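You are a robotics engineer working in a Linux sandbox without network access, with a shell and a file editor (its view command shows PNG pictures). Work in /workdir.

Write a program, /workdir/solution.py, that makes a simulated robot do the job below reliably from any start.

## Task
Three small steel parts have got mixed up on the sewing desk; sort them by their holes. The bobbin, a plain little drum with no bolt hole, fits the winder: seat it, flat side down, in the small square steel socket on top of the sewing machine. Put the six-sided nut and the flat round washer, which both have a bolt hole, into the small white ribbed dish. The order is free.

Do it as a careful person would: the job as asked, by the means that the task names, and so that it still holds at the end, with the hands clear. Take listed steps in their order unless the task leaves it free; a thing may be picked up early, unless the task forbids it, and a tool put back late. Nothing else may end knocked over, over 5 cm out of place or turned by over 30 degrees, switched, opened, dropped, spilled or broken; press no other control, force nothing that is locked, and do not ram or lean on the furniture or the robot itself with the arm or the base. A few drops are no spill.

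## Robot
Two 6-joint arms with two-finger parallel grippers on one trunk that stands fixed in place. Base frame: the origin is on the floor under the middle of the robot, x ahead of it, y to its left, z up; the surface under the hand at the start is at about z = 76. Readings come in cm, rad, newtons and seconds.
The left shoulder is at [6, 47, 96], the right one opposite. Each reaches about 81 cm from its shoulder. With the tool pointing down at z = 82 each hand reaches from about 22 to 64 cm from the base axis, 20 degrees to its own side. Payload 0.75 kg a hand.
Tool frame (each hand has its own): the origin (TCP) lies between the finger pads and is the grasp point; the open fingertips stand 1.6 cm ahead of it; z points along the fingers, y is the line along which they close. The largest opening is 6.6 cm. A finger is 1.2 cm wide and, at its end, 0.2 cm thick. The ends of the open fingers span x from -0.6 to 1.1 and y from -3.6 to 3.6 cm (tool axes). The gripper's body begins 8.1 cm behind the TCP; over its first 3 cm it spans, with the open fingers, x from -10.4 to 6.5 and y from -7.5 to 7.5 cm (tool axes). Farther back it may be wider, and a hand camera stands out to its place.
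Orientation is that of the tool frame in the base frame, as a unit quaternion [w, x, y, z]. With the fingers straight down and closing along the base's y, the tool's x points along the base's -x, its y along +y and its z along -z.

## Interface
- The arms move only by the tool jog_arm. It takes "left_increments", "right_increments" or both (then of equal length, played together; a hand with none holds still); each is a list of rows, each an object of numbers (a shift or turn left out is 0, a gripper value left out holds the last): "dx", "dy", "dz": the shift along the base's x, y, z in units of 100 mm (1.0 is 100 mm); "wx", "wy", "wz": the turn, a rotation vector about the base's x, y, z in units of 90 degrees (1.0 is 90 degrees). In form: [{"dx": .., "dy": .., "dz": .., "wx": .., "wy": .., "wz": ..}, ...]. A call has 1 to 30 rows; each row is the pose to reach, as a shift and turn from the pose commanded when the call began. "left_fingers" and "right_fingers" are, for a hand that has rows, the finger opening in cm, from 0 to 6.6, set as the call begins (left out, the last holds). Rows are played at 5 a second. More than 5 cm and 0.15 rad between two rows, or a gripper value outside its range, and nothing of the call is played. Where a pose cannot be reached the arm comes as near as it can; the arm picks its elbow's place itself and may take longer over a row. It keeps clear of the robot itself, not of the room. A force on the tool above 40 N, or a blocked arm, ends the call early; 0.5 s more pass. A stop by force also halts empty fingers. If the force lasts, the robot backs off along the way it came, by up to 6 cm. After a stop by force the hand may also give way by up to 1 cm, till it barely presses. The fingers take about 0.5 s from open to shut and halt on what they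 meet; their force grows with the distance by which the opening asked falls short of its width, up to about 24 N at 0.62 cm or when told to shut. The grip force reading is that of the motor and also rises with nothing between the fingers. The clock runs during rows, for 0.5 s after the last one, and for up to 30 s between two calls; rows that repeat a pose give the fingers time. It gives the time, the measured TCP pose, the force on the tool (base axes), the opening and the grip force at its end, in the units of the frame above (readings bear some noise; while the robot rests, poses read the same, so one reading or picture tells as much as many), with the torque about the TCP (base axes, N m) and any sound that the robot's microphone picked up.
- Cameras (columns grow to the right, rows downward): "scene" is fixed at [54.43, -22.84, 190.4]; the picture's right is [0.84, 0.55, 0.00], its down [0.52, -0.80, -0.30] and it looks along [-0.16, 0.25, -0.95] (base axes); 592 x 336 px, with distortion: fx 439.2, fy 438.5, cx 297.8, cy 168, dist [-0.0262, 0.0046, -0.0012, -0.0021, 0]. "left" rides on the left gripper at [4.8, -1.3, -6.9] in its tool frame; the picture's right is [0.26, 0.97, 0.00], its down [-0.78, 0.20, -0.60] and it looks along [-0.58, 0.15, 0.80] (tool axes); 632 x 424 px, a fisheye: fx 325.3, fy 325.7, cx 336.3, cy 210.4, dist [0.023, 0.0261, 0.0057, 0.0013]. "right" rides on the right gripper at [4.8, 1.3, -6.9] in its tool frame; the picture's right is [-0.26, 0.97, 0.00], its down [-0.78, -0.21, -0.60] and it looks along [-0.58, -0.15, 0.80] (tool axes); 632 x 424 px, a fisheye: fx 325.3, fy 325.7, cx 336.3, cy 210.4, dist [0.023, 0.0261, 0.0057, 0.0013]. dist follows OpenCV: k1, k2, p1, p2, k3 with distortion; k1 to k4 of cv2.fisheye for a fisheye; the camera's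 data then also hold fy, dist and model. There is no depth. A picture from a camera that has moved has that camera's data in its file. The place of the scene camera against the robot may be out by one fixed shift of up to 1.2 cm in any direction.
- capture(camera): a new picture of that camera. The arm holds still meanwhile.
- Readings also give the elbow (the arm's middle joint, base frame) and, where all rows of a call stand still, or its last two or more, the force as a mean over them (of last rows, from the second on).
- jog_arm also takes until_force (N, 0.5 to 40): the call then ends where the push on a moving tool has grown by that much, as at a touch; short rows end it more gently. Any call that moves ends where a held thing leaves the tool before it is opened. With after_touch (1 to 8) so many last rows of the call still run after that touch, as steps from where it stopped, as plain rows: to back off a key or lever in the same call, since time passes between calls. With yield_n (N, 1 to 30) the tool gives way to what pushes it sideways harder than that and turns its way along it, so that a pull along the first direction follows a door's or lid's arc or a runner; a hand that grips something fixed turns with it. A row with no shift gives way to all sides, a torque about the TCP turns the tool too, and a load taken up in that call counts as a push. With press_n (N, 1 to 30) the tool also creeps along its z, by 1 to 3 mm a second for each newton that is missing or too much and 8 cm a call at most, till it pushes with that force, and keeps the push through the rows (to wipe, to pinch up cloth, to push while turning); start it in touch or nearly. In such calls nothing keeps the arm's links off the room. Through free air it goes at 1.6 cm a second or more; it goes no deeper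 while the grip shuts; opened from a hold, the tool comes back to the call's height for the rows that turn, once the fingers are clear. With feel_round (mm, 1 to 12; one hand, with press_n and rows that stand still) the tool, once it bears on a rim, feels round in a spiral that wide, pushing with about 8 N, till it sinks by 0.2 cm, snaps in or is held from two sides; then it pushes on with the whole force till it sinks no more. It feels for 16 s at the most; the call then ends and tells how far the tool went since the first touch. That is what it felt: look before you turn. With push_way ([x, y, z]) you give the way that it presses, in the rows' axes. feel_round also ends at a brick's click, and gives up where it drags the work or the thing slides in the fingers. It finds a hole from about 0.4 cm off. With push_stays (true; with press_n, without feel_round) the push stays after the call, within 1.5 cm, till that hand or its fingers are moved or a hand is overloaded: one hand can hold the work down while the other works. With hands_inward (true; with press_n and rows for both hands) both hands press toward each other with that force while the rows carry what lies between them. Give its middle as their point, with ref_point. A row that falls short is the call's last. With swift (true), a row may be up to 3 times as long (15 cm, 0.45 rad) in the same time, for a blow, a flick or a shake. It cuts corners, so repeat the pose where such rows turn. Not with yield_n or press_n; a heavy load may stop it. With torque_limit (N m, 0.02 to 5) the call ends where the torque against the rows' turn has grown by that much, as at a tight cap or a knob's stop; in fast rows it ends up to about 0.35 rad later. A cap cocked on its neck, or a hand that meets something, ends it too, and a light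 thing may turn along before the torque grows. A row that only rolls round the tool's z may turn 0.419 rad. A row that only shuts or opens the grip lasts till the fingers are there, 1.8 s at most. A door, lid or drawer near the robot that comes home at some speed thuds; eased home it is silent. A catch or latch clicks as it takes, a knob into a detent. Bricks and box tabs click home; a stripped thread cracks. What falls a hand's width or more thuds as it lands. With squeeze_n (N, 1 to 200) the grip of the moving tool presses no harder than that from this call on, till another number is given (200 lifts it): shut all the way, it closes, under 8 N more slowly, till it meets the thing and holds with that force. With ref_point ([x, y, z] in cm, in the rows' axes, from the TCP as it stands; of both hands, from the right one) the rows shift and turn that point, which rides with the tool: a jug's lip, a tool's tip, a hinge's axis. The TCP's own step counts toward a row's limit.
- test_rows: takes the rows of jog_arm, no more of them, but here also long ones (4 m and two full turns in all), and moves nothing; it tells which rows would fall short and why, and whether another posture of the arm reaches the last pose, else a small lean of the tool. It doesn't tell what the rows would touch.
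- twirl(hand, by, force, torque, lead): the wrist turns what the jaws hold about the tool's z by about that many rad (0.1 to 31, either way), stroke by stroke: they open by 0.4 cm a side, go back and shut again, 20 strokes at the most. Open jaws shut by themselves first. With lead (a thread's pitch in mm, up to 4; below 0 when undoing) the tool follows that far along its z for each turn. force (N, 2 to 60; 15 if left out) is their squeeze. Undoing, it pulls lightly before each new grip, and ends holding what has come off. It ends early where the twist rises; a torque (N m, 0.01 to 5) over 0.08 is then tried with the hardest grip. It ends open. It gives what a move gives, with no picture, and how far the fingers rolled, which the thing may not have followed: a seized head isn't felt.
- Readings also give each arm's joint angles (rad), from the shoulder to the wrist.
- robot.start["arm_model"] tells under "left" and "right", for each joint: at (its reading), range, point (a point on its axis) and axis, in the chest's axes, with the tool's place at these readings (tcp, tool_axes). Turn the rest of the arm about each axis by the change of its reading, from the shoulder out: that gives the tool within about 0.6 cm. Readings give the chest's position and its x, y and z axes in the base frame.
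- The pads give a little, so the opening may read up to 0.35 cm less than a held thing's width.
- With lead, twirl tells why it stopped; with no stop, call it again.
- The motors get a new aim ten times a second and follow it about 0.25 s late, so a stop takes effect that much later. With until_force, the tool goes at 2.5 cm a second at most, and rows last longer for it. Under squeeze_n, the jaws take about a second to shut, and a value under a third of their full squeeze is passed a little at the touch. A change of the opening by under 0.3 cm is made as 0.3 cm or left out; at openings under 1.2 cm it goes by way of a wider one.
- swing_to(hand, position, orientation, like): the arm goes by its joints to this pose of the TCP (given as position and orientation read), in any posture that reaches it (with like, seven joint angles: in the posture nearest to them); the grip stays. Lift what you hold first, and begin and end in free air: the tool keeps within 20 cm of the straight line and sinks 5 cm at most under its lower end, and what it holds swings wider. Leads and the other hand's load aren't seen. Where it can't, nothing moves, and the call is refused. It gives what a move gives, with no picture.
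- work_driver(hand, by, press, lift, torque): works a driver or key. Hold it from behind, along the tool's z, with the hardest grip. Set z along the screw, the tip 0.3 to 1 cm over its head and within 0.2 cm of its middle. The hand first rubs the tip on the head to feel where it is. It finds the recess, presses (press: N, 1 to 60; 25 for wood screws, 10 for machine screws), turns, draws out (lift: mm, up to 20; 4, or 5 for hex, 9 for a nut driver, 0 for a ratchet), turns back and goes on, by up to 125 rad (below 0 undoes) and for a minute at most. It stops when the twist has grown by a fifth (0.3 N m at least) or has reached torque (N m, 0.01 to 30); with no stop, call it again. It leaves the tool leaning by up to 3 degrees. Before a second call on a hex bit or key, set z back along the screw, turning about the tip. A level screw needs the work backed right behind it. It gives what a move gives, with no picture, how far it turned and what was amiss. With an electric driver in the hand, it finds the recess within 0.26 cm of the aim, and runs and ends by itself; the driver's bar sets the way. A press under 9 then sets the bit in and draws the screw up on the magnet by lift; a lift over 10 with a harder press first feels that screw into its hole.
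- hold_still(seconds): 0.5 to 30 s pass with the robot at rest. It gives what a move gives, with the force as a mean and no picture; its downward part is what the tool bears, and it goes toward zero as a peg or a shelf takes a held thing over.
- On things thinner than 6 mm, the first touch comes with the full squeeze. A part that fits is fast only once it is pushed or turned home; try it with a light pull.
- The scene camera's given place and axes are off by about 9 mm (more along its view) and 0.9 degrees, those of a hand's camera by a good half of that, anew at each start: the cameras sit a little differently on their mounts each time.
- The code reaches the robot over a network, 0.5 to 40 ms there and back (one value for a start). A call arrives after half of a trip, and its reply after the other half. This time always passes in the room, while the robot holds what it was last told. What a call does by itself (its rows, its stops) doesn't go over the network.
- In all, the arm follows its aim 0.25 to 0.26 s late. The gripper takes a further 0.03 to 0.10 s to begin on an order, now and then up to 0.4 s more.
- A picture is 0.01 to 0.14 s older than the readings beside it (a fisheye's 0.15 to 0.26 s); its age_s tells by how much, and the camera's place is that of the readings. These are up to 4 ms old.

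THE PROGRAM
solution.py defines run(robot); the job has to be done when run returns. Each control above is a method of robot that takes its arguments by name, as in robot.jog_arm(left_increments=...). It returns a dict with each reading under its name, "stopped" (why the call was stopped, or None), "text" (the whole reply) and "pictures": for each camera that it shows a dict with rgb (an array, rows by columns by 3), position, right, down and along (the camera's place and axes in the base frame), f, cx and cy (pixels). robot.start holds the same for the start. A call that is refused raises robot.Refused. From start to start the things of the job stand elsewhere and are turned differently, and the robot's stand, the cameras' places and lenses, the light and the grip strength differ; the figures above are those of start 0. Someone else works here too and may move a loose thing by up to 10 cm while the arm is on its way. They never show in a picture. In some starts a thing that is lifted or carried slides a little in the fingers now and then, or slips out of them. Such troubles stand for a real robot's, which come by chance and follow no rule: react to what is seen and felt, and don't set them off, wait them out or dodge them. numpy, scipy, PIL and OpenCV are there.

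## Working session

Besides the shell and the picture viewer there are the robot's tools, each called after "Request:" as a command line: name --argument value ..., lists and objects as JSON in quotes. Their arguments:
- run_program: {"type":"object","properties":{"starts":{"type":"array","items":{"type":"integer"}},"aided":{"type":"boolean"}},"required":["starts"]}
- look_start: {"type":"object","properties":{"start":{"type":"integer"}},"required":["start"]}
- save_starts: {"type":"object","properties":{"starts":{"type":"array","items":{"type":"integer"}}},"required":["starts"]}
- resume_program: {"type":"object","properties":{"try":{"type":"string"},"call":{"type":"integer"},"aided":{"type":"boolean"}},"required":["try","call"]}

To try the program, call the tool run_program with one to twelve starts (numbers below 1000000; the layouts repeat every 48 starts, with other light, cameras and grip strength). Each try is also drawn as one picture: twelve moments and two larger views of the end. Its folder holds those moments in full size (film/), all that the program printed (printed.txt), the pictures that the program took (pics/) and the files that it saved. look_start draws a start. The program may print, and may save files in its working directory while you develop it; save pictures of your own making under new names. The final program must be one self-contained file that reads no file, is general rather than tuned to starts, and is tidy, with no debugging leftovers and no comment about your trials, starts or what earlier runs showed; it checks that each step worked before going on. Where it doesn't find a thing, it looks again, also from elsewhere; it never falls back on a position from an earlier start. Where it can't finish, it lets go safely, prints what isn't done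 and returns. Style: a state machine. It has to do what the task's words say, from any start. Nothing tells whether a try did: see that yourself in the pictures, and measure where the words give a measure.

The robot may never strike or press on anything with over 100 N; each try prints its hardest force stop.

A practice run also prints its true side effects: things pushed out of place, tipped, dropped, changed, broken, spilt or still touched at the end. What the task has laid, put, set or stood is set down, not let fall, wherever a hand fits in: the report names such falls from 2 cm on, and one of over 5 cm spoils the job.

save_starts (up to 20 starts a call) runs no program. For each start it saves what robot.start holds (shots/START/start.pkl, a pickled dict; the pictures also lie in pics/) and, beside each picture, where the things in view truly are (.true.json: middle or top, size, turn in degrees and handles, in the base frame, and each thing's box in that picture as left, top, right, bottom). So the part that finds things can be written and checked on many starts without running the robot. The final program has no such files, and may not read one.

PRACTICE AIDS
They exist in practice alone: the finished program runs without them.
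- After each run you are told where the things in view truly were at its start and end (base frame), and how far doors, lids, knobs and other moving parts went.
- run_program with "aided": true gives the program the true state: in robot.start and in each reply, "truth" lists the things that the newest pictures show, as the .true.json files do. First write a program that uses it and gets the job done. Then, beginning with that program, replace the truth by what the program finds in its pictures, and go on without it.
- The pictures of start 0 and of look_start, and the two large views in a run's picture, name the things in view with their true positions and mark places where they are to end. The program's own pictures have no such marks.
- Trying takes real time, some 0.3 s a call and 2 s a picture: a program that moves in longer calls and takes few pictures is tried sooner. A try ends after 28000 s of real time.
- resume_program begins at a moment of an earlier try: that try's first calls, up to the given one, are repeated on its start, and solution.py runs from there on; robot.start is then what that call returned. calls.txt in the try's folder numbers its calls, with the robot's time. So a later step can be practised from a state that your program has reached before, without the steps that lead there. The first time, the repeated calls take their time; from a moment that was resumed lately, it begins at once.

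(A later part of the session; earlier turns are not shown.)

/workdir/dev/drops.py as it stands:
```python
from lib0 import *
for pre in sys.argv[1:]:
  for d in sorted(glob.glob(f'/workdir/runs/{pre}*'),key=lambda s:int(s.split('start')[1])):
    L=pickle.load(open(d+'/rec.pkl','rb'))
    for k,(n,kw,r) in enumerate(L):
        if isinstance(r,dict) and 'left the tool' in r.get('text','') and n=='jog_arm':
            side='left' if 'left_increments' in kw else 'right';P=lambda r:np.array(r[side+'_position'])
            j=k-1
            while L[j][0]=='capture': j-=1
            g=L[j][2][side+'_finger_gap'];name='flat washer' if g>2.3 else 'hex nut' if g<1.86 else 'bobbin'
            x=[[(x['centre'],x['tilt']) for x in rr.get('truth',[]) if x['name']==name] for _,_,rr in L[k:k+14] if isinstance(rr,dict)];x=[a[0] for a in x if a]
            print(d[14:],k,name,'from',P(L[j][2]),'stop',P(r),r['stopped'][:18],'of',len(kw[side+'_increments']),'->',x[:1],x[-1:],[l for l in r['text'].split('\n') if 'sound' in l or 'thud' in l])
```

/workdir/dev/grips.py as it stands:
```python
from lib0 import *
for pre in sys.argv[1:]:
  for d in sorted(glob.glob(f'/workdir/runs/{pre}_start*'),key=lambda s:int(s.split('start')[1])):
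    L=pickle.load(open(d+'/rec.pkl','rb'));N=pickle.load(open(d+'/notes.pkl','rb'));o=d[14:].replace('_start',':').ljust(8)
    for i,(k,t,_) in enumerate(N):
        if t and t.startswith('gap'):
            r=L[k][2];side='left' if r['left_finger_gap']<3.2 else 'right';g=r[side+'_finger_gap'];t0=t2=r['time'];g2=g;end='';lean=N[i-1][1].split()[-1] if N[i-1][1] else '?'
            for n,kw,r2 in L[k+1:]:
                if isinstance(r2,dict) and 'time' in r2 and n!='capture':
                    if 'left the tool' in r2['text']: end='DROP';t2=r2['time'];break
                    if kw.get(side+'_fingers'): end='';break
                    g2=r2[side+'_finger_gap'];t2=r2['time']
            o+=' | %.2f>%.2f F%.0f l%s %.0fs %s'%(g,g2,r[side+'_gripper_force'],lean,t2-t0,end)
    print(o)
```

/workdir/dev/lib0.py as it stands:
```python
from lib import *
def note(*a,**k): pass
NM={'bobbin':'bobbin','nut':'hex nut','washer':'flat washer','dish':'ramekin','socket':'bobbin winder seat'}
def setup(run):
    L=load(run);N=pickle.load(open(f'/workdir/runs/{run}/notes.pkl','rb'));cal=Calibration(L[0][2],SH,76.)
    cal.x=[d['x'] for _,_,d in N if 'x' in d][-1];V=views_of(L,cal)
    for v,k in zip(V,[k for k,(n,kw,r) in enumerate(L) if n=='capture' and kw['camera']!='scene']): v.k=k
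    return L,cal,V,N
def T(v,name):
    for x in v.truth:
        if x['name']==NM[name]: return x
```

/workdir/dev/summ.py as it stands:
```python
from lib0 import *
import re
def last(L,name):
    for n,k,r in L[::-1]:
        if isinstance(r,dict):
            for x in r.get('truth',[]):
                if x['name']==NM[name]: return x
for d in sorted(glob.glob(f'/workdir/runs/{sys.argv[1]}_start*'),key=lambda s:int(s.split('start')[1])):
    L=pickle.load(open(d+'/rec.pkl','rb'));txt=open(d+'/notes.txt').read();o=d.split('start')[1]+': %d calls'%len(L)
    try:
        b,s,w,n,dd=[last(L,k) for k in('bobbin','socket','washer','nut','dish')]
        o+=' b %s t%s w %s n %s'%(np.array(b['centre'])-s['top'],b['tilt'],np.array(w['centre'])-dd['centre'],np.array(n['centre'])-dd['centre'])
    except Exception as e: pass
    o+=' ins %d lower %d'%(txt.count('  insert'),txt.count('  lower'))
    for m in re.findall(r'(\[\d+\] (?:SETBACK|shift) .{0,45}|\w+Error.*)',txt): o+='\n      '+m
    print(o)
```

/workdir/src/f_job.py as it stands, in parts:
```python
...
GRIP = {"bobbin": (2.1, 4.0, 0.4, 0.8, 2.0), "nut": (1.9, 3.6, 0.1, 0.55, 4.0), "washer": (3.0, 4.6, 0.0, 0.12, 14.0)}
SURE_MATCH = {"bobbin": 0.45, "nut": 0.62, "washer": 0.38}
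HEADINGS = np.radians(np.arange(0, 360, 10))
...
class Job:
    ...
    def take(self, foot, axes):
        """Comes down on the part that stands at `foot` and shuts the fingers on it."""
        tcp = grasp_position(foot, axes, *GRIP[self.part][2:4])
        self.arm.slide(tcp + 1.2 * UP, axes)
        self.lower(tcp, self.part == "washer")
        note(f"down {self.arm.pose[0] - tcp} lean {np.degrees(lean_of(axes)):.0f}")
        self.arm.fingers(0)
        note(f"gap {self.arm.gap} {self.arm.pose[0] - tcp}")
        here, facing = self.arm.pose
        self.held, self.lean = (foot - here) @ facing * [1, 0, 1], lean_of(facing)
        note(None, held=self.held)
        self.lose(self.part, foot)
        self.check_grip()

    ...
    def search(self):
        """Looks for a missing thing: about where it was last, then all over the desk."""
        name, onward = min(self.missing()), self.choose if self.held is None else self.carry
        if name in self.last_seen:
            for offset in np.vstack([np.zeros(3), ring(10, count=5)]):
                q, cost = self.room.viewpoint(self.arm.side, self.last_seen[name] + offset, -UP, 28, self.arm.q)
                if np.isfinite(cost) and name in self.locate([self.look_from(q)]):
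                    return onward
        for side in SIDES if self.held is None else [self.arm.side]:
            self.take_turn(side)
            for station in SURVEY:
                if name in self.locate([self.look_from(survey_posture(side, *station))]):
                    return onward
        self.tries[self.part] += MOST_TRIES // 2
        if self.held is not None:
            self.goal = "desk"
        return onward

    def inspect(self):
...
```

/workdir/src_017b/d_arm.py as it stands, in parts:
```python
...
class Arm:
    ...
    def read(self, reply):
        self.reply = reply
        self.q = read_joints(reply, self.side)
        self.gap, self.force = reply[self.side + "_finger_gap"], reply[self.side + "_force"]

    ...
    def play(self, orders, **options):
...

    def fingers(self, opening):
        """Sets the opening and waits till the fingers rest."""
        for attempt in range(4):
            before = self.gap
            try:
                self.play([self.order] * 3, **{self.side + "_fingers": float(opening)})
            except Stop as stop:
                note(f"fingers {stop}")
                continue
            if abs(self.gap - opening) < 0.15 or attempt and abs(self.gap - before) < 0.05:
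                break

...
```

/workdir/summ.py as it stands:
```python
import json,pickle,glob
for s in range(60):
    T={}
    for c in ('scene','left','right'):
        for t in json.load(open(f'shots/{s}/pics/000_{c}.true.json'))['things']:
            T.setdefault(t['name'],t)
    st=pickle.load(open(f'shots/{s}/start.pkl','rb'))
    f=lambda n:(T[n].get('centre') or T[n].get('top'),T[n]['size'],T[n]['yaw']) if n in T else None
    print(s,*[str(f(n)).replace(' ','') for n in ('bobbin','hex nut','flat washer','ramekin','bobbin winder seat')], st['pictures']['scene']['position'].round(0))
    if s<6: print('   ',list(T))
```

```bash
cd /workdir && python3 - <<'E'
def sub(f,a,b):
    s=open(f).read(); assert s.count(a)==1,(f,a[:50],s.count(a)); open(f,'w').write(s.replace(a,b))
sub('src/f_job.py','''        if self.held is not None:
            self.goal = "desk"
        return onward
''','''        if self.held is not None:
            self.goal = "desk"
        return self.check_dish if self.goal == "dish" else onward
''')
E
cd dev; python3 drops.py 015 016 017; python3 grips.py 016 017; sed -n 1,40p ../runs/017_start10/notes.txt; ls ../runs/017_start10 ../runs/017_start10/film
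```

```text
015_start0 61 flat washer from [ 50.   -20.31 107.58] stop [ 46.78 -28.99 111.21] stopped in row 9 ( of 17 -> [([48.8, -27.9, 76.1], 0)] [([48.8, -27.9, 76.1], 0)] ['heard: thud']
015_start0 90 flat washer from [ 48.75 -28.6   86.1 ] stop [ 49.24 -20.5   88.92] stopped in row 6 ( of 12 -> [([49.4, -23.1, 76.1], 0)] [([49.4, -23.1, 76.1], 0)] ['heard: thud']
015_start5 62 flat washer from [ 49.95 -19.77 106.37] stop [ 48.63 -24.19 108.26] stopped in row 6 ( of 17 -> [([51.1, -23.9, 76.1], 0)] [([51.1, -23.9, 76.1], 0)] ['heard: thud']
015_start5 108 flat washer from [ 41.71 -37.06 113.72] stop [ 36.91 -41.9  115.1 ] stopped in row 6 ( of 17 -> [([29.6, -47.3, 76.1], 0)] [([29.6, -47.3, 76.1], 0)] ['heard: thud']
015_start5 185 hex nut from [ 50.54 -13.53  94.19] stop [ 50.44 -18.89 104.41] stopped in row 7 ( of 11 -> [([52.2, -21.8, 76.4], 180)] [([52.2, -21.8, 76.4], 180)] ['heard: thud']
015_start39 69 flat washer from [ 58.38 -19.61  84.99] stop [ 57.55 -20.4   89.83] stopped in row 15  of 30 -> [([59.1, -20.3, 76.9], 0)] [([59.1, -20.3, 76.9], 0)] ['heard: thud']
016_start5 51 flat washer from [ 26.17 -13.21  77.56] stop [ 44.43 -11.67  86.73] stopped in row 17  of 23 -> [([39.3, -10.0, 76.1], 0)] [([39.3, -10.0, 76.1], 0)] []
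016_start40 54 flat washer from [ 30.16 -48.77  85.  ] stop [ 28.93 -46.91  92.57] stopped in row 9 ( of 12 -> [([28.1, -48.0, 76.1], 0)] [([28.1, -48.0, 76.1], 0)] ['heard: thud']
017_start10 54 flat washer from [42.73 -1.16 77.33] stop [ 50.95 -11.32  84.17] stopped in row 15  of 18 -> [([54.8, 0.3, 76.1], 180)] [([54.8, 0.3, 76.1], 180)] []
016:0    | 2.66>2.66 F24 l-15 7s  | 1.61>1.58 F24 l-15 7s  | 1.98>1.91 F24 l40 29s 
016:1    | 2.66>2.66 F33 l-0 8s  | 1.78>1.78 F33 l5 7s  | 1.94>1.94 F33 l40 39s 
016:5    | 2.64>2.64 F33 l-5 5s DROP | 2.80>2.64 F33 l-0 8s  | 1.76>1.76 F32 l-5 8s  | 1.92>1.92 F33 l35 17s 
016:7    | 2.66>2.66 F30 l-5 8s  | 1.60>1.58 F30 l-5 7s  | 1.90>1.90 F30 l40 20s 
016:15   | 2.84>2.84 F29 l-0 6s  | 1.81>1.81 F28 l-30 8s  | 1.93>1.89 F28 l45 18s 
016:23   | 2.69>2.66 F22 l-5 8s  | 1.61>1.61 F22 l-15 65s 
016:39   | 2.86>2.86 F27 l-0 6s  | 1.60>1.60 F27 l-0 7s  | 1.93>1.89 F27 l45 33s 
016:40   | 2.69>2.69 F31 l-5 8s DROP | 2.65>2.65 F31 l-5 7s  | 1.60>1.60 F31 l-20 21s  | 1.95>1.87 F31 l-15 26s 
017:4    | 2.69>2.69 F23 l-5 7s  | 1.60>1.60 F23 l-0 7s  | 1.92>1.92 F23 l30 15s 
017:6    | 2.67>2.67 F31 l-0 7s  | 1.79>1.79 F31 l-10 8s  | 1.95>1.95 F31 l40 18s 
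017:9    | 2.85>2.85 F33 l-0 7s  | 1.81>1.81 F33 l-10 10s  | 1.92>1.88 F34 l40 23s 
017:10   | 2.84>2.84 F33 l-15 4s DROP | 1.75>1.58 F33 l-5 7s  | 1.95>1.95 F33 l40 16s 
017:12   | 2.67>2.67 F33 l5 7s  | 1.82>1.82 F33 l20 7s  | 1.91>1.91 F33 l40 16s 
017:13   | 2.75>2.75 F28 l-0 25s  | 1.60>1.60 F28 l5 8s  | 1.92>1.89 F28 l45 20s 
017:23   | 2.69>2.66 F22 l-5 7s  | 1.82>1.82 F22 l-10 6s  | 1.94>1.90 F22 l-25 24s  | 1.90>1.90 F22 l-25 29s  | 1.97>1.90 F22 l-26 20s 
017:88   | 2.69>2.69 F28 l-5 22s  | 1.60>1.60 F28 l-25 16s  | 1.96>1.96 F28 l-15 22s 
[0] == survey
[36] agreed 4070 votes 4.8 machine [ 53.5    8.   102.16   0.  ]
[36] found ['washer', 'dish', 'nut', 'bobbin']
[36] == choose
[36] washer to dish [  inf 10.56]
[36] == approach
[40] refit washer [ 0.04 -0.12 -0.   -0.  ] 0.99
[42] refit washer [ 0.01 -0.02 -0.    0.  ] 0.99
[42] == grasp
[44]   lower 0.50 [0.1  0.25 1.02] 0.00 F5
[45]   lower 0.42 [0.08 0.23 0.73] 0.00 F4
[46]   lower 0.13 [-0.13  0.02  0.27] 0.00 F2
[47]   lower 0.27 [ 0.03 -0.06  0.28] 0.28 F5
[48]   lower 0.28 [ 0.03 -0.08 -0.06] 0.22 F5
[49]   lower 0.20 [ 0.05 -0.06 -0.11] 0.37 F6
[50]   lower 0.20 [ 0.08 -0.04 -0.1 ] 0.58 F8
[51]   lower 0.20 [ 0.08 -0.04 -0.1 ] 0.78 F9
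[51] down [ 0.08 -0.04 -0.1 ] lean -15
[53] gap 2.84 [-0.05  0.37 -0.08]
[53] == carry
[55] SETBACK the right arm was stopped (stopped in row 15 (right hand): the held thing left the tool; the commanded pose is now the measured one)
[55] == recover
[59] == check_dish
[61] refit dish [ 0.16 -0.23 -0.   -0.  ] 0.98
[61] in dish washer [-2.22  0.9   0.  ] 0.07
[64] refit dish [-0.26  0.02 -0.   -0.  ] 0.99
[64] in dish washer [-2.28 -0.6   0.  ] 0.09
[64] == choose
[64] washer to dish [inf inf]
[64] washer to desk [inf inf]
[64] == choose
[64] nut to dish [ inf 4.14]
[64] == approach
[67] refit nut [ 0.09  0.   -0.   -0.  ] 0.99
[69] refit nut [ 0.02  0.   -0.    0.01] 0.99
[69] == grasp
[71]   lower 0.50 [ 0.02 -0.03  0.73] 0.00 F5
[72]   lower 0.50 [ 0.   -0.05  0.2 ] 0.00 F5
[73]   lower 0.20 [-0.04 -0.12 -0.17] 0.00 F4
[73] down [-0.04 -0.12 -0.17] lean -5
../runs/017_start10:
calls.txt
film
film.png
notes.pkl
notes.txt
pics
printed.txt
rec.pkl
solution.py

../runs/017_start10/film:
00_0s.png
01_22s.png
02_45s.png
03_58s.png
04_98s.png
05_116s.png
06_138s.png
07_167s.png
08_199s.png
09_225s.png
10_267s.png
11_306s.png
```

```bash
cd /workdir && python3 - <<'E'
def sub(f,a,b):
    s=open(f).read(); assert s.count(a)==1,(f,a[:50],s.count(a)); open(f,'w').write(s.replace(a,b))
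sub('src/d_arm.py','''    def fingers(self, opening):
        """Sets the opening and waits till the fingers rest."""''','''    def fingers(self, opening, squeeze=200):
        """Sets the opening and the limit of the squeeze (N), and waits till the fingers rest."""''')
sub('src/d_arm.py','''self.play([self.order] * 3, **{self.side + "_fingers": float(opening)})''','''self.play([self.order] * 3, squeeze_n=squeeze, **{self.side + "_fingers": float(opening)})''')
sub('src/f_job.py','self.arm.fingers(0)','self.arm.fingers(0, SQUEEZE[self.part])')
sub('src/f_job.py','SURE_MATCH = ','SQUEEZE = {"bobbin": 200, "nut": 15, "washer": 12}\nSURE_MATCH = ')
E
./build.sh dev/rec.py && python3 -c "import solution" && python3 -m pyflakes solution.py 2>&1 | head
```

```text
python3.13: No module named pyflakes
```

Request:
run_program --starts '[10,23,5,40,16,17,18,20,21,22]' --aided true

```text
start 10: the program ran to its end; ended at 305 s after 140 calls; force stops 0; side effects: none; picture: runs/018_start10/film.png
truly, at the start (base frame, cm): bobbin middle [30.6, 15.1, 76.6], turned 77.0 degrees; bobbin winder seat top [52.2, 8.0, 102.0], turned -90.0 degrees; hex nut middle [35.1, -1.9, 76.4], turned 139.0 degrees; ramekin middle [51.1, -10.8, 78.3], turned -59.0 degrees; flat washer middle [42.6, -0.4, 76.1], turned -12.0 degrees; thread spool middle [38.0, 50.0, 78.2], turned -90.0 degrees; flat battery middle [38.0, -34.0, 76.7], turned -90.0 degrees; flat battery middle [38.0, -30.0, 76.7], turned -82.0 degrees; battery charger middle [52.0, -45.0, 77.7], turned -90.0 degrees
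truly, at the end (base frame, cm): bobbin middle [52.3, 7.8, 102.6], turned 110.0 degrees; bobbin winder seat top [52.2, 8.0, 102.0], turned -90.0 degrees; hex nut middle [53.0, -10.8, 77.4], turned 145.0 degrees; ramekin middle [51.1, -10.8, 78.3], turned -59.0 degrees; flat washer middle [51.4, -10.3, 76.9], turned -34.0 degrees; sewing machine run button middle [48.9, 33.0, 93.0], slid to -0.0 (shut 0.0, open 0.3); thread spool middle [38.0, 50.0, 78.2], turned -90.0 degrees; flat battery middle [38.0, -34.0, 76.7], turned -90.0 degrees; flat battery middle [38.0, -30.0, 76.7], turned -82.0 degrees
truly, parts that move: sewing machine stitch dial turns from 0 (shut) to 180 (open) degrees: 0 at the start, 0 to 0 on the way, 0 at the end; sewing machine run button slides from 0 (shut) to 3 (open) mm: -0 at the start, -0 to -0 on the way, -0 at the end; sewing machine winder lever slides from 0 (shut) to 12 (open) mm: 0 at the start, 0 to 0 on the way, 0 at the end; sewing machine handwheel turns from 0 (shut) to 360 (open) degrees: 0 at the start, 0 to 0 on the way, -0 at the end; sewing machine power switch slides from 0 (shut) to 12 (open) mm: -0 at the start, -0 to -0 on the way, -0 at the end

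start 23: the program ran to its end; ended at 278 s after 133 calls; force stops 0; side effects: none; picture: runs/018_start23/film.png
truly, at the start (base frame, cm): bobbin middle [32.8, 17.1, 76.6], turned 138.0 degrees; bobbin winder seat top [47.2, 13.0, 102.0], turned -90.0 degrees; hex nut middle [31.0, 5.1, 76.4], turned -115.0 degrees; ramekin middle [48.1, -0.9, 78.3], turned -66.0 degrees; flat washer middle [36.0, -13.9, 76.1], turned -2.0 degrees; sewing machine run button middle [43.8, 38.0, 93.0], slid to -0.0 (shut 0.0, open 0.3); thread spool middle [33.0, 55.0, 78.2], turned -90.0 degrees; sewing machine middle [49.0, 25.0, 91.5], turned -90.0 degrees; battery charger middle [47.0, -40.0, 77.7], turned -90.0 degrees; flat battery middle [33.0, -29.0, 76.7], turned -90.0 degrees; sewing machine stitch dial middle [42.0, 12.5, 92.0], turned to 0.0 degrees (shut 0.0, open 180.0); blunt pencil middle [35.5, -66.5, 76.4], turned -86.0 degrees; sewing machine winder lever middle [50.9, 9.5, 102.7], slid to 0.0 (shut 0.0, open 1.2); flat battery middle [33.0, -25.0, 76.7], turned -82.0 degrees
truly, at the end (base frame, cm): bobbin middle [47.3, 12.7, 102.6], turned 3.0 degrees; bobbin winder seat top [47.2, 13.0, 102.0], turned -90.0 degrees; hex nut middle [48.3, 1.0, 77.4], turned -122.0 degrees; ramekin middle [47.6, -1.3, 78.3], turned -65.0 degrees; flat washer middle [47.8, -0.6, 76.9], turned -77.0 degrees; sewing machine run button middle [43.9, 38.0, 93.0], slid to -0.0 (shut 0.0, open 0.3); thread spool middle [33.0, 55.0, 78.2], turned -90.0 degrees; sewing machine middle [49.0, 25.0, 91.5], turned -90.0 degrees; sewing machine stitch dial middle [42.0, 12.5, 92.0], turned to 0.0 degrees (shut 0.0, open 180.0); battery charger middle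 [47.0, -40.0, 77.7], turned -90.0 degrees; flat battery middle [33.0, -29.0, 76.7], turned -90.0 degrees
truly, parts that move: sewing machine run button slides from 0 (shut) to 3 (open) mm: -0 at the start, -0 to -0 on the way, -0 at the end; sewing machine stitch dial turns from 0 (shut) to 180 (open) degrees: 0 at the start, 0 to 0 on the way, 0 at the end; sewing machine winder lever slides from 0 (shut) to 12 (open) mm: 0 at the start, 0 to 0 on the way, 0 at the end; sewing machine handwheel turns from 0 (shut) to 360 (open) degrees: 0 at the start, 0 to 0 on the way, 0 at the end; sewing machine power switch slides from 0 (shut) to 12 (open) mm: -0 at the start, -0 to -0 on the way, -0 at the end

start 5: the program ran to its end; ended at 336 s after 150 calls; force stops 0; side effects: none; picture: runs/018_start5/film.png
truly, at the start (base frame, cm): bobbin middle [22.1, 3.2, 76.6], turned -56.0 degrees; bobbin winder seat top [47.2, 8.0, 102.0], turned -90.0 degrees; hex nut middle [26.0, -2.8, 76.4], turned -18.0 degrees; ramekin middle [47.3, -11.6, 78.3], turned 29.0 degrees; flat washer middle [25.5, -13.1, 76.1], turned 163.0 degrees; sewing machine run button middle [43.8, 33.0, 93.0], slid to -0.0 (shut 0.0, open 0.3); sewing machine winder lever middle [50.9, 4.5, 102.7], slid to 0.0 (shut 0.0, open 1.2); sewing machine handwheel middle [49.0, 0.8, 96.0], turned to 0.0 degrees (shut 0.0, open 360.0); thread spool middle [33.0, 50.0, 78.2], turned -90.0 degrees; sewing machine stitch dial middle [42.0, 7.5, 92.0], turned to 0.0 degrees (shut 0.0, open 180.0); sewing machine middle [49.0, 20.0, 91.5], turned -90.0 degrees
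truly, at the end (base frame, cm): bobbin middle [47.3, 7.9, 102.6], turned 8.0 degrees; bobbin winder seat top [47.2, 8.0, 102.0], turned -90.0 degrees; hex nut middle [46.7, -11.6, 77.3], turned -41.0 degrees; ramekin middle [47.4, -11.5, 78.3], turned 29.0 degrees; flat washer middle [48.9, -11.1, 76.9], turned 158.0 degrees; sewing machine run button middle [43.8, 33.0, 93.0], slid to -0.0 (shut 0.0, open 0.3); thread spool middle [33.0, 50.0, 78.2], turned -90.0 degrees; flat battery middle [33.0, -34.0, 76.7], turned -90.0 degrees; battery charger middle [47.0, -45.0, 77.7], turned -90.0 degrees; flat battery middle [33.0, -30.0, 76.7], turned -82.0 degrees; sewing machine middle [49.0, 20.0, 91.5], turned -90.0 degrees
truly, parts that move: sewing machine run button slides from 0 (shut) to 3 (open) mm: -0 at the start, -0 to -0 on the way, -0 at the end; sewing machine winder lever slides from 0 (shut) to 12 (open) mm: 0 at the start, 0 to 0 on the way, 0 at the end; sewing machine handwheel turns from 0 (shut) to 360 (open) degrees: 0 at the start, 0 to 0 on the way, -0 at the end; sewing machine stitch dial turns from 0 (shut) to 180 (open) degrees: 0 at the start, 0 to 0 on the way, 0 at the end; sewing machine power switch slides from 0 (shut) to 12 (open) mm: -0 at the start, -0 to -0 on the way, -0 at the end

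start 40: the program ran to its end; ended at 283 s after 125 calls; force stops 0; side effects: none; picture: runs/018_start40/film.png
truly, at the start (base frame, cm): bobbin middle [36.1, -32.5, 76.6], turned 43.0 degrees; bobbin winder seat top [49.6, -31.2, 102.0], turned -135.0 degrees; hex nut middle [39.3, -27.6, 76.4], turned -91.0 degrees; ramekin middle [29.8, -48.9, 78.3], turned -94.0 degrees; flat washer middle [28.4, -36.8, 76.1], turned -27.0 degrees; rubber stamp middle [38.2, -56.6, 79.4], turned -135.0 degrees; battery charger middle [12.0, -68.6, 77.7], turned -135.0 degrees; sewing machine handwheel middle [45.8, -37.6, 96.0], turned to 0.0 degrees (shut 0.0, open 360.0); ink pad middle [36.8, -69.3, 76.6], turned -135.0 degrees; sewing machine stitch dial middle [45.6, -27.9, 92.0], turned to 0.0 degrees (shut 0.0, open 180.0); sewing machine power switch middle [43.3, -27.7, 79.2], slid to -0.0 (shut 0.0, open 1.2); sewing machine winder lever middle [49.8, -36.3, 102.7], slid to 0.0 (shut 0.0, open 1.2); craft chest right top drawer middle [36.9, 76.5, 86.6], slid to 0.0 (shut 0.0, open 21.8); shed key middle [41.0, 73.5, 96.1], turned -105.0 degrees; coin middle [29.3, 83.8, 96.1], turned -115.0 degrees; craft chest right sixth drawer middle [36.9, 76.5, 74.3], slid to 0.0 (shut 0.0, open 21.8)
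truly, at the end (base frame, cm): bobbin middle [49.6, -31.3, 102.6], turned 148.0 degrees; bobbin winder seat top [49.6, -31.2, 102.0], turned -135.0 degrees; hex nut middle [30.1, -48.1, 77.3], turned 19.0 degrees; ramekin middle [29.8, -48.9, 78.3], turned -94.0 degrees; flat washer middle [29.1, -50.2, 76.9], turned -6.0 degrees; sewing machine winder lever middle [49.8, -36.3, 102.7], slid to 0.0 (shut 0.0, open 1.2); sewing machine handwheel middle [45.8, -37.6, 96.0], turned to -0.0 degrees (shut 0.0, open 360.0); sewing machine stitch dial middle [45.6, -27.9, 92.0], turned to 0.0 degrees (shut 0.0, open 180.0); shed key middle [41.0, 73.5, 96.1], turned -105.0 degrees; rubber stamp middle [38.2, -56.6, 79.4], turned -135.0 degrees; craft chest right top drawer middle [36.9, 76.5, 86.6], slid to 0.0 (shut 0.0, open 21.8); sewing machine power switch middle [43.3, -27.7, 79.2], slid to -0.0 (shut 0.0, open 1.2); sewing machine middle [59.4, -24.0, 91.5], turned -135.0 degrees
truly, parts that move: sewing machine handwheel turns from 0 (shut) to 360 (open) degrees: 0 at the start, 0 to 0 on the way, -0 at the end; sewing machine stitch dial turns from 0 (shut) to 180 (open) degrees: 0 at the start, 0 to 0 on the way, 0 at the end; sewing machine power switch slides from 0 (shut) to 12 (open) mm: -0 at the start, -0 to -0 on the way, -0 at the end; sewing machine winder lever slides from 0 (shut) to 12 (open) mm: 0 at the start, 0 to 0 on the way, 0 at the end; craft chest right top drawer slides from 0 (shut) to 218 (open) mm: 0 at the start, 0 to 0 on the way, 0 at the end; craft chest right sixth drawer slides from 0 (shut) to 218 (open) mm: 0 at the start, 0 to 0 on the way, 0 at the end; sewing machine run button slides from 0 (shut) to 3 (open) mm: -0 at the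 start, -0 to -0 on the way, -0 at the end

start 16: the program ran to its end; ended at 387 s after 234 calls; force stops 0; side effects: none; picture: runs/018_start16/film.png
truly, at the start (base frame, cm): bobbin middle [31.6, 22.2, 76.6], turned -20.0 degrees; bobbin winder seat top [47.2, 13.0, 102.0], turned -90.0 degrees; hex nut middle [34.4, -2.7, 76.4], turned 33.0 degrees; ramekin middle [48.5, -10.3, 78.3], turned 86.0 degrees; flat washer middle [38.1, -16.2, 76.1], turned 106.0 degrees; sewing machine run button middle [43.8, 38.0, 93.0], slid to -0.0 (shut 0.0, open 0.3); thread spool middle [33.0, 55.0, 78.2], turned -90.0 degrees; sewing machine middle [49.0, 25.0, 91.5], turned -90.0 degrees; battery charger middle [47.0, -40.0, 77.7], turned -90.0 degrees; flat battery middle [33.0, -29.0, 76.7], turned -90.0 degrees; sewing machine stitch dial middle [42.0, 12.5, 92.0], turned to 0.0 degrees (shut 0.0, open 180.0); blunt pencil middle [35.5, -66.5, 76.4], turned -86.0 degrees; flat battery middle [33.0, -25.0, 76.7], turned -82.0 degrees; sewing machine winder lever middle [50.9, 9.5, 102.7], slid to 0.0 (shut 0.0, open 1.2)
truly, at the end (base frame, cm): bobbin middle [47.5, 13.0, 102.6], turned -172.0 degrees; bobbin winder seat top [47.2, 13.0, 102.0], turned -90.0 degrees; hex nut middle [50.2, -10.9, 77.3], turned 40.0 degrees; ramekin middle [48.5, -10.3, 78.3], turned 86.0 degrees; flat washer middle [48.8, -9.2, 76.9], turned 76.0 degrees; sewing machine run button middle [43.8, 38.0, 93.0], slid to -0.0 (shut 0.0, open 0.3); thread spool middle [33.0, 55.0, 78.2], turned -90.0 degrees; sewing machine middle [49.0, 25.0, 91.5], turned -90.0 degrees; battery charger middle [47.0, -40.0, 77.7], turned -90.0 degrees; flat battery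 middle [33.0, -29.0, 76.7], turned -90.0 degrees; sewing machine stitch dial middle [42.0, 12.5, 92.0], turned to 0.0 degrees (shut 0.0, open 180.0)
truly, parts that move: sewing machine run button slides from 0 (shut) to 3 (open) mm: -0 at the start, -0 to -0 on the way, -0 at the end; sewing machine stitch dial turns from 0 (shut) to 180 (open) degrees: 0 at the start, 0 to 0 on the way, 0 at the end; sewing machine winder lever slides from 0 (shut) to 12 (open) mm: 0 at the start, 0 to 0 on the way, 0 at the end; sewing machine handwheel turns from 0 (shut) to 360 (open) degrees: 0 at the start, 0 to 0 on the way, 0 at the end; sewing machine power switch slides from 0 (shut) to 12 (open) mm: -0 at the start, -0 to -0 on the way, -0 at the end

start 17: the program ran to its end; ended at 294 s after 148 calls; force stops 0; side effects: none; picture: runs/018_start17/film.png
truly, at the start (base frame, cm): bobbin middle [31.8, 0.0, 76.6], turned 37.0 degrees; bobbin winder seat top [47.2, 8.0, 102.0], turned -90.0 degrees; hex nut middle [27.9, 0.2, 76.4], turned -172.0 degrees; ramekin middle [44.8, -21.3, 78.3], turned -38.0 degrees; flat washer middle [25.0, -6.5, 76.1], turned 121.0 degrees; sewing machine run button middle [43.8, 33.0, 93.0], slid to -0.0 (shut 0.0, open 0.3); thread spool middle [33.0, 50.0, 78.2], turned -90.0 degrees; flat battery middle [33.0, -34.0, 76.7], turned -90.0 degrees; battery charger middle [47.0, -45.0, 77.7], turned -90.0 degrees; flat battery middle [33.0, -30.0, 76.7], turned -82.0 degrees; sewing machine middle [49.0, 20.0, 91.5], turned -90.0 degrees
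truly, at the end (base frame, cm): bobbin middle [47.2, 8.0, 102.6], turned -2.0 degrees; bobbin winder seat top [47.2, 8.0, 102.0], turned -90.0 degrees; hex nut middle [44.0, -20.7, 77.3], turned 165.0 degrees; ramekin middle [44.8, -21.3, 78.3], turned -38.0 degrees; flat washer middle [45.6, -22.2, 76.9], turned 101.0 degrees; sewing machine run button middle [43.8, 33.0, 93.0], slid to -0.0 (shut 0.0, open 0.3); thread spool middle [33.0, 50.0, 78.2], turned -90.0 degrees; flat battery middle [33.0, -34.0, 76.7], turned -90.0 degrees; battery charger middle [47.0, -45.0, 77.7], turned -90.0 degrees; flat battery middle [33.0, -30.0, 76.7], turned -82.0 degrees; sewing machine middle [49.0, 20.0, 91.5], turned -90.0 degrees
truly, parts that move: sewing machine run button slides from 0 (shut) to 3 (open) mm: -0 at the start, -0 to -0 on the way, -0 at the end; sewing machine stitch dial turns from 0 (shut) to 180 (open) degrees: 0 at the start, 0 to 0 on the way, 0 at the end; sewing machine winder lever slides from 0 (shut) to 12 (open) mm: 0 at the start, 0 to 0 on the way, 0 at the end; sewing machine handwheel turns from 0 (shut) to 360 (open) degrees: 0 at the start, 0 to 0 on the way, -0 at the end; sewing machine power switch slides from 0 (shut) to 12 (open) mm: -0 at the start, -0 to -0 on the way, -0 at the end

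start 18: the program ran to its end; ended at 412 s after 253 calls; force stops 0; side effects: none; picture: runs/018_start18/film.png
truly, at the start (base frame, cm): bobbin middle [40.3, 11.6, 76.6], turned -94.0 degrees; bobbin winder seat top [52.2, 13.0, 102.0], turned -90.0 degrees; hex nut middle [28.2, 1.9, 76.4], turned -177.0 degrees; ramekin middle [51.5, -15.4, 78.3], turned 11.0 degrees; flat washer middle [33.6, -15.9, 76.1], turned 70.0 degrees; sewing machine run button middle [48.8, 38.0, 93.0], slid to -0.0 (shut 0.0, open 0.3); thread spool middle [38.0, 55.0, 78.2], turned -90.0 degrees; sewing machine middle [54.0, 25.0, 91.5], turned -90.0 degrees; flat battery middle [38.0, -29.0, 76.7], turned -90.0 degrees
truly, at the end (base frame, cm): bobbin middle [52.1, 13.2, 102.6], turned 147.0 degrees; bobbin winder seat top [52.2, 13.0, 102.0], turned -90.0 degrees; ramekin middle [51.5, -15.4, 78.3], turned 11.0 degrees; flat washer middle [52.9, -15.3, 76.9], turned 68.0 degrees; sewing machine run button middle [48.9, 38.0, 93.0], slid to -0.0 (shut 0.0, open 0.3); thread spool middle [38.0, 55.0, 78.2], turned -90.0 degrees; sewing machine middle [54.0, 25.0, 91.5], turned -90.0 degrees; flat battery middle [38.0, -29.0, 76.7], turned -90.0 degrees
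truly, parts that move: sewing machine run button slides from 0 (shut) to 3 (open) mm: -0 at the start, -0 to -0 on the way, -0 at the end; sewing machine stitch dial turns from 0 (shut) to 180 (open) degrees: 0 at the start, 0 to 0 on the way, 0 at the end; sewing machine winder lever slides from 0 (shut) to 12 (open) mm: 0 at the start, 0 to 0 on the way, 0 at the end; sewing machine handwheel turns from 0 (shut) to 360 (open) degrees: 0 at the start, 0 to 0 on the way, -0 at the end; sewing machine power switch slides from 0 (shut) to 12 (open) mm: -0 at the start, -0 to -0 on the way, -0 at the end

start 20: the program ran to its end; ended at 282 s after 128 calls; force stops 0; side effects: none; picture: runs/018_start20/film.png
truly, at the start (base frame, cm): bobbin middle [23.6, 3.8, 76.6], turned 152.0 degrees; bobbin winder seat top [47.2, 8.0, 102.0], turned -90.0 degrees; hex nut middle [30.1, -17.2, 76.4], turned -9.0 degrees; ramekin middle [47.1, -18.9, 78.3], turned 63.0 degrees; flat washer middle [37.7, -7.1, 76.1], turned -155.0 degrees; sewing machine run button middle [43.9, 33.0, 93.0], slid to -0.0 (shut 0.0, open 0.3); thread spool middle [33.0, 50.0, 78.2], turned -90.0 degrees; sewing machine winder lever middle [50.9, 4.5, 102.7], slid to 0.0 (shut 0.0, open 1.2); sewing machine handwheel middle [49.0, 0.8, 96.0], turned to 0.0 degrees (shut 0.0, open 360.0); sewing machine stitch dial middle [42.0, 7.5, 92.0], turned to 0.0 degrees (shut 0.0, open 180.0); sewing machine middle [49.0, 20.0, 91.5], turned -90.0 degrees
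truly, at the end (base frame, cm): bobbin middle [47.2, 8.0, 102.6], turned -167.0 degrees; bobbin winder seat top [47.2, 8.0, 102.0], turned -90.0 degrees; hex nut middle [47.8, -20.3, 77.2], turned 61.0 degrees; ramekin middle [47.1, -18.9, 78.3], turned 63.0 degrees; flat washer middle [47.4, -17.9, 76.9], turned -167.0 degrees; sewing machine run button middle [43.9, 33.0, 93.0], slid to -0.0 (shut 0.0, open 0.3); thread spool middle [33.0, 50.0, 78.2], turned -90.0 degrees; flat battery middle [33.0, -34.0, 76.7], turned -90.0 degrees; battery charger middle [47.0, -45.0, 77.7], turned -90.0 degrees; flat battery middle [33.0, -30.0, 76.7], turned -82.0 degrees; sewing machine middle [49.0, 20.0, 91.5], turned -90.0 degrees
truly, parts that move: sewing machine run button slides from 0 (shut) to 3 (open) mm: -0 at the start, -0 to -0 on the way, -0 at the end; sewing machine winder lever slides from 0 (shut) to 12 (open) mm: 0 at the start, 0 to 0 on the way, 0 at the end; sewing machine handwheel turns from 0 (shut) to 360 (open) degrees: 0 at the start, 0 to 0 on the way, -0 at the end; sewing machine stitch dial turns from 0 (shut) to 180 (open) degrees: 0 at the start, 0 to 0 on the way, 0 at the end; sewing machine power switch slides from 0 (shut) to 12 (open) mm: -0 at the start, -0 to -0 on the way, -0 at the end

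start 21: the program ran to its end; ended at 316 s after 144 calls; force stops 0; side effects: none; picture: runs/018_start21/film.png
truly, at the start (base frame, cm): bobbin middle [31.9, 10.0, 76.6], turned 129.0 degrees; bobbin winder seat top [57.2, 13.0, 102.0], turned -90.0 degrees; hex nut middle [44.0, 9.2, 76.4], turned 131.0 degrees; ramekin middle [55.1, -10.3, 78.3], turned 157.0 degrees; flat washer middle [42.3, -9.4, 76.1], turned -152.0 degrees; sewing machine run button middle [53.8, 38.0, 93.0], slid to -0.0 (shut 0.0, open 0.3); thread spool middle [43.0, 55.0, 78.2], turned -90.0 degrees
truly, at the end (base frame, cm): bobbin middle [57.1, 12.9, 102.6], turned -175.0 degrees; bobbin winder seat top [57.2, 13.0, 102.0], turned -90.0 degrees; hex nut middle [54.4, -11.5, 77.2], turned 118.0 degrees; ramekin middle [55.1, -10.3, 78.3], turned 159.0 degrees; flat washer middle [56.5, -9.0, 76.9], turned -162.0 degrees; sewing machine run button middle [53.8, 38.0, 93.0], slid to -0.0 (shut 0.0, open 0.3); thread spool middle [43.0, 55.0, 78.2], turned -90.0 degrees
truly, parts that move: sewing machine run button slides from 0 (shut) to 3 (open) mm: -0 at the start, -0 to -0 on the way, -0 at the end; sewing machine stitch dial turns from 0 (shut) to 180 (open) degrees: 0 at the start, 0 to 0 on the way, 0 at the end; sewing machine winder lever slides from 0 (shut) to 12 (open) mm: 0 at the start, 0 to 0 on the way, 0 at the end; sewing machine handwheel turns from 0 (shut) to 360 (open) degrees: 0 at the start, 0 to 0 on the way, 0 at the end; sewing machine power switch slides from 0 (shut) to 12 (open) mm: -0 at the start, -0 to -0 on the way, -0 at the end

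start 22: the program ran to its end; ended at 346 s after 161 calls; force stops 0; side effects: none; picture: runs/018_start22/film.png
truly, at the start (base frame, cm): bobbin middle [42.8, 17.4, 76.6], turned 81.0 degrees; bobbin winder seat top [52.2, 8.0, 102.0], turned -90.0 degrees; hex nut middle [34.0, 7.9, 76.4], turned 103.0 degrees; ramekin middle [46.4, -20.1, 78.3], turned -47.0 degrees; flat washer middle [44.0, -7.1, 76.1], turned 162.0 degrees; sewing machine run button middle [48.8, 33.0, 93.0], slid to -0.0 (shut 0.0, open 0.3); thread spool middle [38.0, 50.0, 78.2], turned -90.0 degrees; flat battery middle [38.0, -34.0, 76.7], turned -90.0 degrees; flat battery middle [38.0, -30.0, 76.7], turned -82.0 degrees; battery charger middle [52.0, -45.0, 77.7], turned -90.0 degrees
truly, at the end (base frame, cm): bobbin middle [52.2, 7.7, 102.6], turned 0.0 degrees; bobbin winder seat top [52.2, 8.0, 102.0], turned -90.0 degrees; hex nut middle [46.7, -20.6, 77.4], turned 1.0 degrees; ramekin middle [46.4, -20.1, 78.3], turned -47.0 degrees; flat washer middle [46.1, -18.9, 76.9], turned 166.0 degrees; sewing machine run button middle [48.9, 33.0, 93.0], slid to -0.0 (shut 0.0, open 0.3); thread spool middle [38.0, 50.0, 78.2], turned -90.0 degrees; flat battery middle [38.0, -34.0, 76.7], turned -90.0 degrees; flat battery middle [38.0, -30.0, 76.7], turned -82.0 degrees
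truly, parts that move: sewing machine run button slides from 0 (shut) to 3 (open) mm: -0 at the start, -0 to -0 on the way, -0 at the end; sewing machine stitch dial turns from 0 (shut) to 180 (open) degrees: 0 at the start, 0 to 0 on the way, 0 at the end; sewing machine winder lever slides from 0 (shut) to 12 (open) mm: 0 at the start, 0 to 0 on the way, 0 at the end; sewing machine handwheel turns from 0 (shut) to 360 (open) degrees: 0 at the start, 0 to 0 on the way, 0 at the end; sewing machine power switch slides from 0 (shut) to 12 (open) mm: -0 at the start, -0 to -0 on the way, -0 at the end
```

```bash
cd /workdir/dev; python3 summ.py 018; python3 grips.py 018; python3 drops.py 018; grep -h "in dish\|seated\|on machine" ../runs/018_*/notes.txt | sort -k2,3 | cut -c1-90; cat ../runs/018_*/printed.txt
```

```text
5: 151 calls b [ 0.1 -0.1  0.6] t0 w [ 1.5  0.4 -1.4] n [-0.7 -0.1 -1. ] ins 5 lower 16
      [51] SETBACK the right arm was stopped (stopped in row 7 (
10: 141 calls b [ 0.1 -0.2  0.6] t0 w [ 0.3  0.5 -1.4] n [ 1.9  0.  -0.9] ins 10 lower 14
16: 235 calls b [0.3 0.  0.6] t0 w [ 0.3  1.1 -1.4] n [ 1.7 -0.6 -1. ] ins 49 lower 12
17: 149 calls b [0.  0.  0.6] t0 w [ 0.8 -0.9 -1.4] n [-0.8  0.6 -1. ] ins 15 lower 13
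18: 254 calls b [-0.1  0.2  0.6] t0 w [ 1.4  0.1 -1.4] n [-1.6 -0.5 -1.1] ins 55 lower 14
      [238] SETBACK the bobbin does not go into the socket
      [241] SETBACK the left arm was stopped (stopped in row 7 (l
20: 129 calls b [0.  0.  0.6] t0 w [ 0.3  1.  -1.4] n [ 0.7 -1.4 -1.1] ins 5 lower 15
21: 145 calls b [-0.1 -0.1  0.6] t0 w [ 1.4  1.3 -1.4] n [-0.7 -1.2 -1.1] ins 9 lower 16
22: 162 calls b [ 0.  -0.3  0.6] t0 w [-0.3  1.2 -1.4] n [ 0.3 -0.5 -0.9] ins 13 lower 11
      [98] SETBACK the bobbin is not where it was
23: 134 calls b [ 0.1 -0.3  0.6] t0 w [ 0.2  0.7 -1.4] n [ 0.7  2.3 -0.9] ins 7 lower 14
40: 126 calls b [ 0.  -0.1  0.6] t0 w [-0.7 -1.3 -1.4] n [ 0.3  0.8 -1. ] ins 6 lower 11
018:5    | 2.72>2.72 F10 l-5 3s DROP | 2.72>2.72 F10 l5 7s  | 1.60>1.60 F15 l-5 9s  | 1.92>1.92 F33 l35 13s 
018:10   | 2.87>2.87 F10 l-15 7s  | 1.85>1.85 F13 l5 6s  | 1.95>1.88 F34 l40 20s 
018:16   | 2.88>2.88 F9 l-0 6s  | 1.62>1.62 F15 l5 6s  | 1.94>1.94 F32 l-25 38s  | 1.94>1.91 F32 l-25 40s 
018:17   | 2.87>2.87 F11 l5 7s  | 1.85>1.85 F14 l10 7s  | 1.89>1.89 F31 l30 27s 
018:18   | 2.84>2.71 F11 l-0 6s  | 1.62>1.62 F13 l5 9s  | 1.93>1.89 F28 l-30 26s  | 1.89>1.89 F28 l-30 68s DROP
018:20   | 2.72>2.71 F10 l-5 6s  | 1.63>1.63 F14 l-10 8s  | 1.96>1.96 F28 l35 13s 
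018:21   | 2.70>2.70 F11 l-0 6s  | 1.61>1.61 F13 l40 7s  | 1.95>1.90 F29 l40 20s 
018:22   | 2.72>2.70 F12 l-5 6s  | 1.64>1.60 F13 l20 10s  | 1.96>1.92 F20 l40 26s 
018:23   | 2.71>2.69 F11 l-5 7s  | 1.85>1.85 F14 l-10 6s  | 1.92>1.90 F22 l-25 21s 
018:40   | 2.69>2.69 F11 l-5 8s  | 1.64>1.64 F13 l-20 17s  | 1.95>1.95 F31 l-20 21s 
018_start5 50 flat washer from [ 26.06 -12.97  77.57] stop [ 31.01 -12.41  87.86] stopped in row 7 ( of 23 -> [([27.0, -12.3, 76.1], 0)] [([27.0, -12.3, 76.1], 0)] []
018_start18 240 bobbin from [ 51.81  13.7  103.73] stop [ 51.04  15.92 108.55] stopped in row 7 ( of 9 -> [([52.1, 13.2, 102.6], 0)] [([52.1, 13.2, 102.6], 0)] []
[101] in dish nut [-0.72 -0.18  0.  ] 0.91
[55] in dish washer [1.92 1.5  0.  ] 0.21
[56] in dish washer [-0.3  1.2  0. ] 0.90
[56] in dish washer [-0.72 -1.26  0.  ] 0.87
[57] in dish washer [0.36 1.14 0.  ] 0.96
[58] in dish washer [ 0.84 -0.9   0.  ] 0.66
[58] in dish washer [-1.98  1.2   0.  ] 0.22
[58] in dish washer [0.24 1.02 0.  ] 0.88
[59] in dish washer [1.38 1.32 0.  ] 0.84
[59] in dish washer [1.44 0.12 0.  ] 0.79
[60] in dish washer [-0.24  2.34  0.  ] 0.22
[61] in dish washer [0.18 0.72 0.  ] 0.97
[62] in dish washer [0.3 0.6 0. ] 0.84
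[77] in dish nut [ 1.74 -0.6   0.  ] 0.80
[78] in dish nut [ 0.66 -1.38  0.  ] 0.94
[78] in dish nut [-0.78  0.54  0.  ] 0.66
[78] in dish nut [-1.62 -0.48  0.  ] 0.96
[79] in dish nut [0.24 0.9  0.  ] 0.91
[80] in dish nut [ 0.36 -0.6   0.  ] 0.94
[81] in dish washer [1.56 0.36 0.  ] 0.88
[82] in dish nut [-0.6  -1.26  0.  ] 0.94
[82] in dish nut [0.66 2.46 0.  ] 0.81
[82] in dish nut [1.98 0.   0.  ] 0.96
[124] on machine [-0.12  0.    0.  ] 0.66
[126] on machine [-0.12  0.06  0.  ] 0.64
[131] on machine [ 0.06 -0.18  0.  ] 0.71
[134] on machine [0.12 0.06 0.  ] 0.69
[138] on machine [ 0.06 -0.18  0.  ] 0.70
[142] on machine [-0.06  0.    0.  ] 0.72
[146] on machine [-0.06  0.06  0.  ] 0.72
[148] on machine [0.06 0.   0.  ] 0.73
[155] on machine [0.3  0.06 0.  ] 0.50
[159] on machine [-0.12 -0.18  0.  ] 0.66
[232] on machine [0.24 0.06 0.  ] 0.68
[251] on machine [-0.24  0.24  0.  ] 0.72
[131] seated [ 0.05 -0.2   0.  ] [0. 0. 1.] 0.52
[134] seated [ 0.22 -0.04  0.21] [0.   0.37 0.93] 0.50
[138] seated [ 0.02 -0.17  0.05] [0. 0. 1.] 0.52
[148] seated [ 0.01 -0.08  0.01] [0. 0. 1.] 0.50
[155] seated [ 0.32 -0.04  0.21] [0.   0.37 0.93] 0.43
[232] seated [ 0.17  0.13 -0.01] [0. 0. 1.] 0.50
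[142] seated [-0.04  0.02  0.04] [0. 0. 1.] 0.48
[146] seated [-0.06  0.1   0.05] [0. 0. 1.] 0.49
[126] seated [-0.08  0.03 -0.  ] [0. 0. 1.] 0.47
[159] seated [-0.13 -0.2   0.1 ] [0. 0. 1.] 0.49
[124] seated [-0.19  0.03  0.01] [0. 0. 1.] 0.46
[251] seated [-0.21  0.31 -0.11] [0. 0. 1.] 0.42
```

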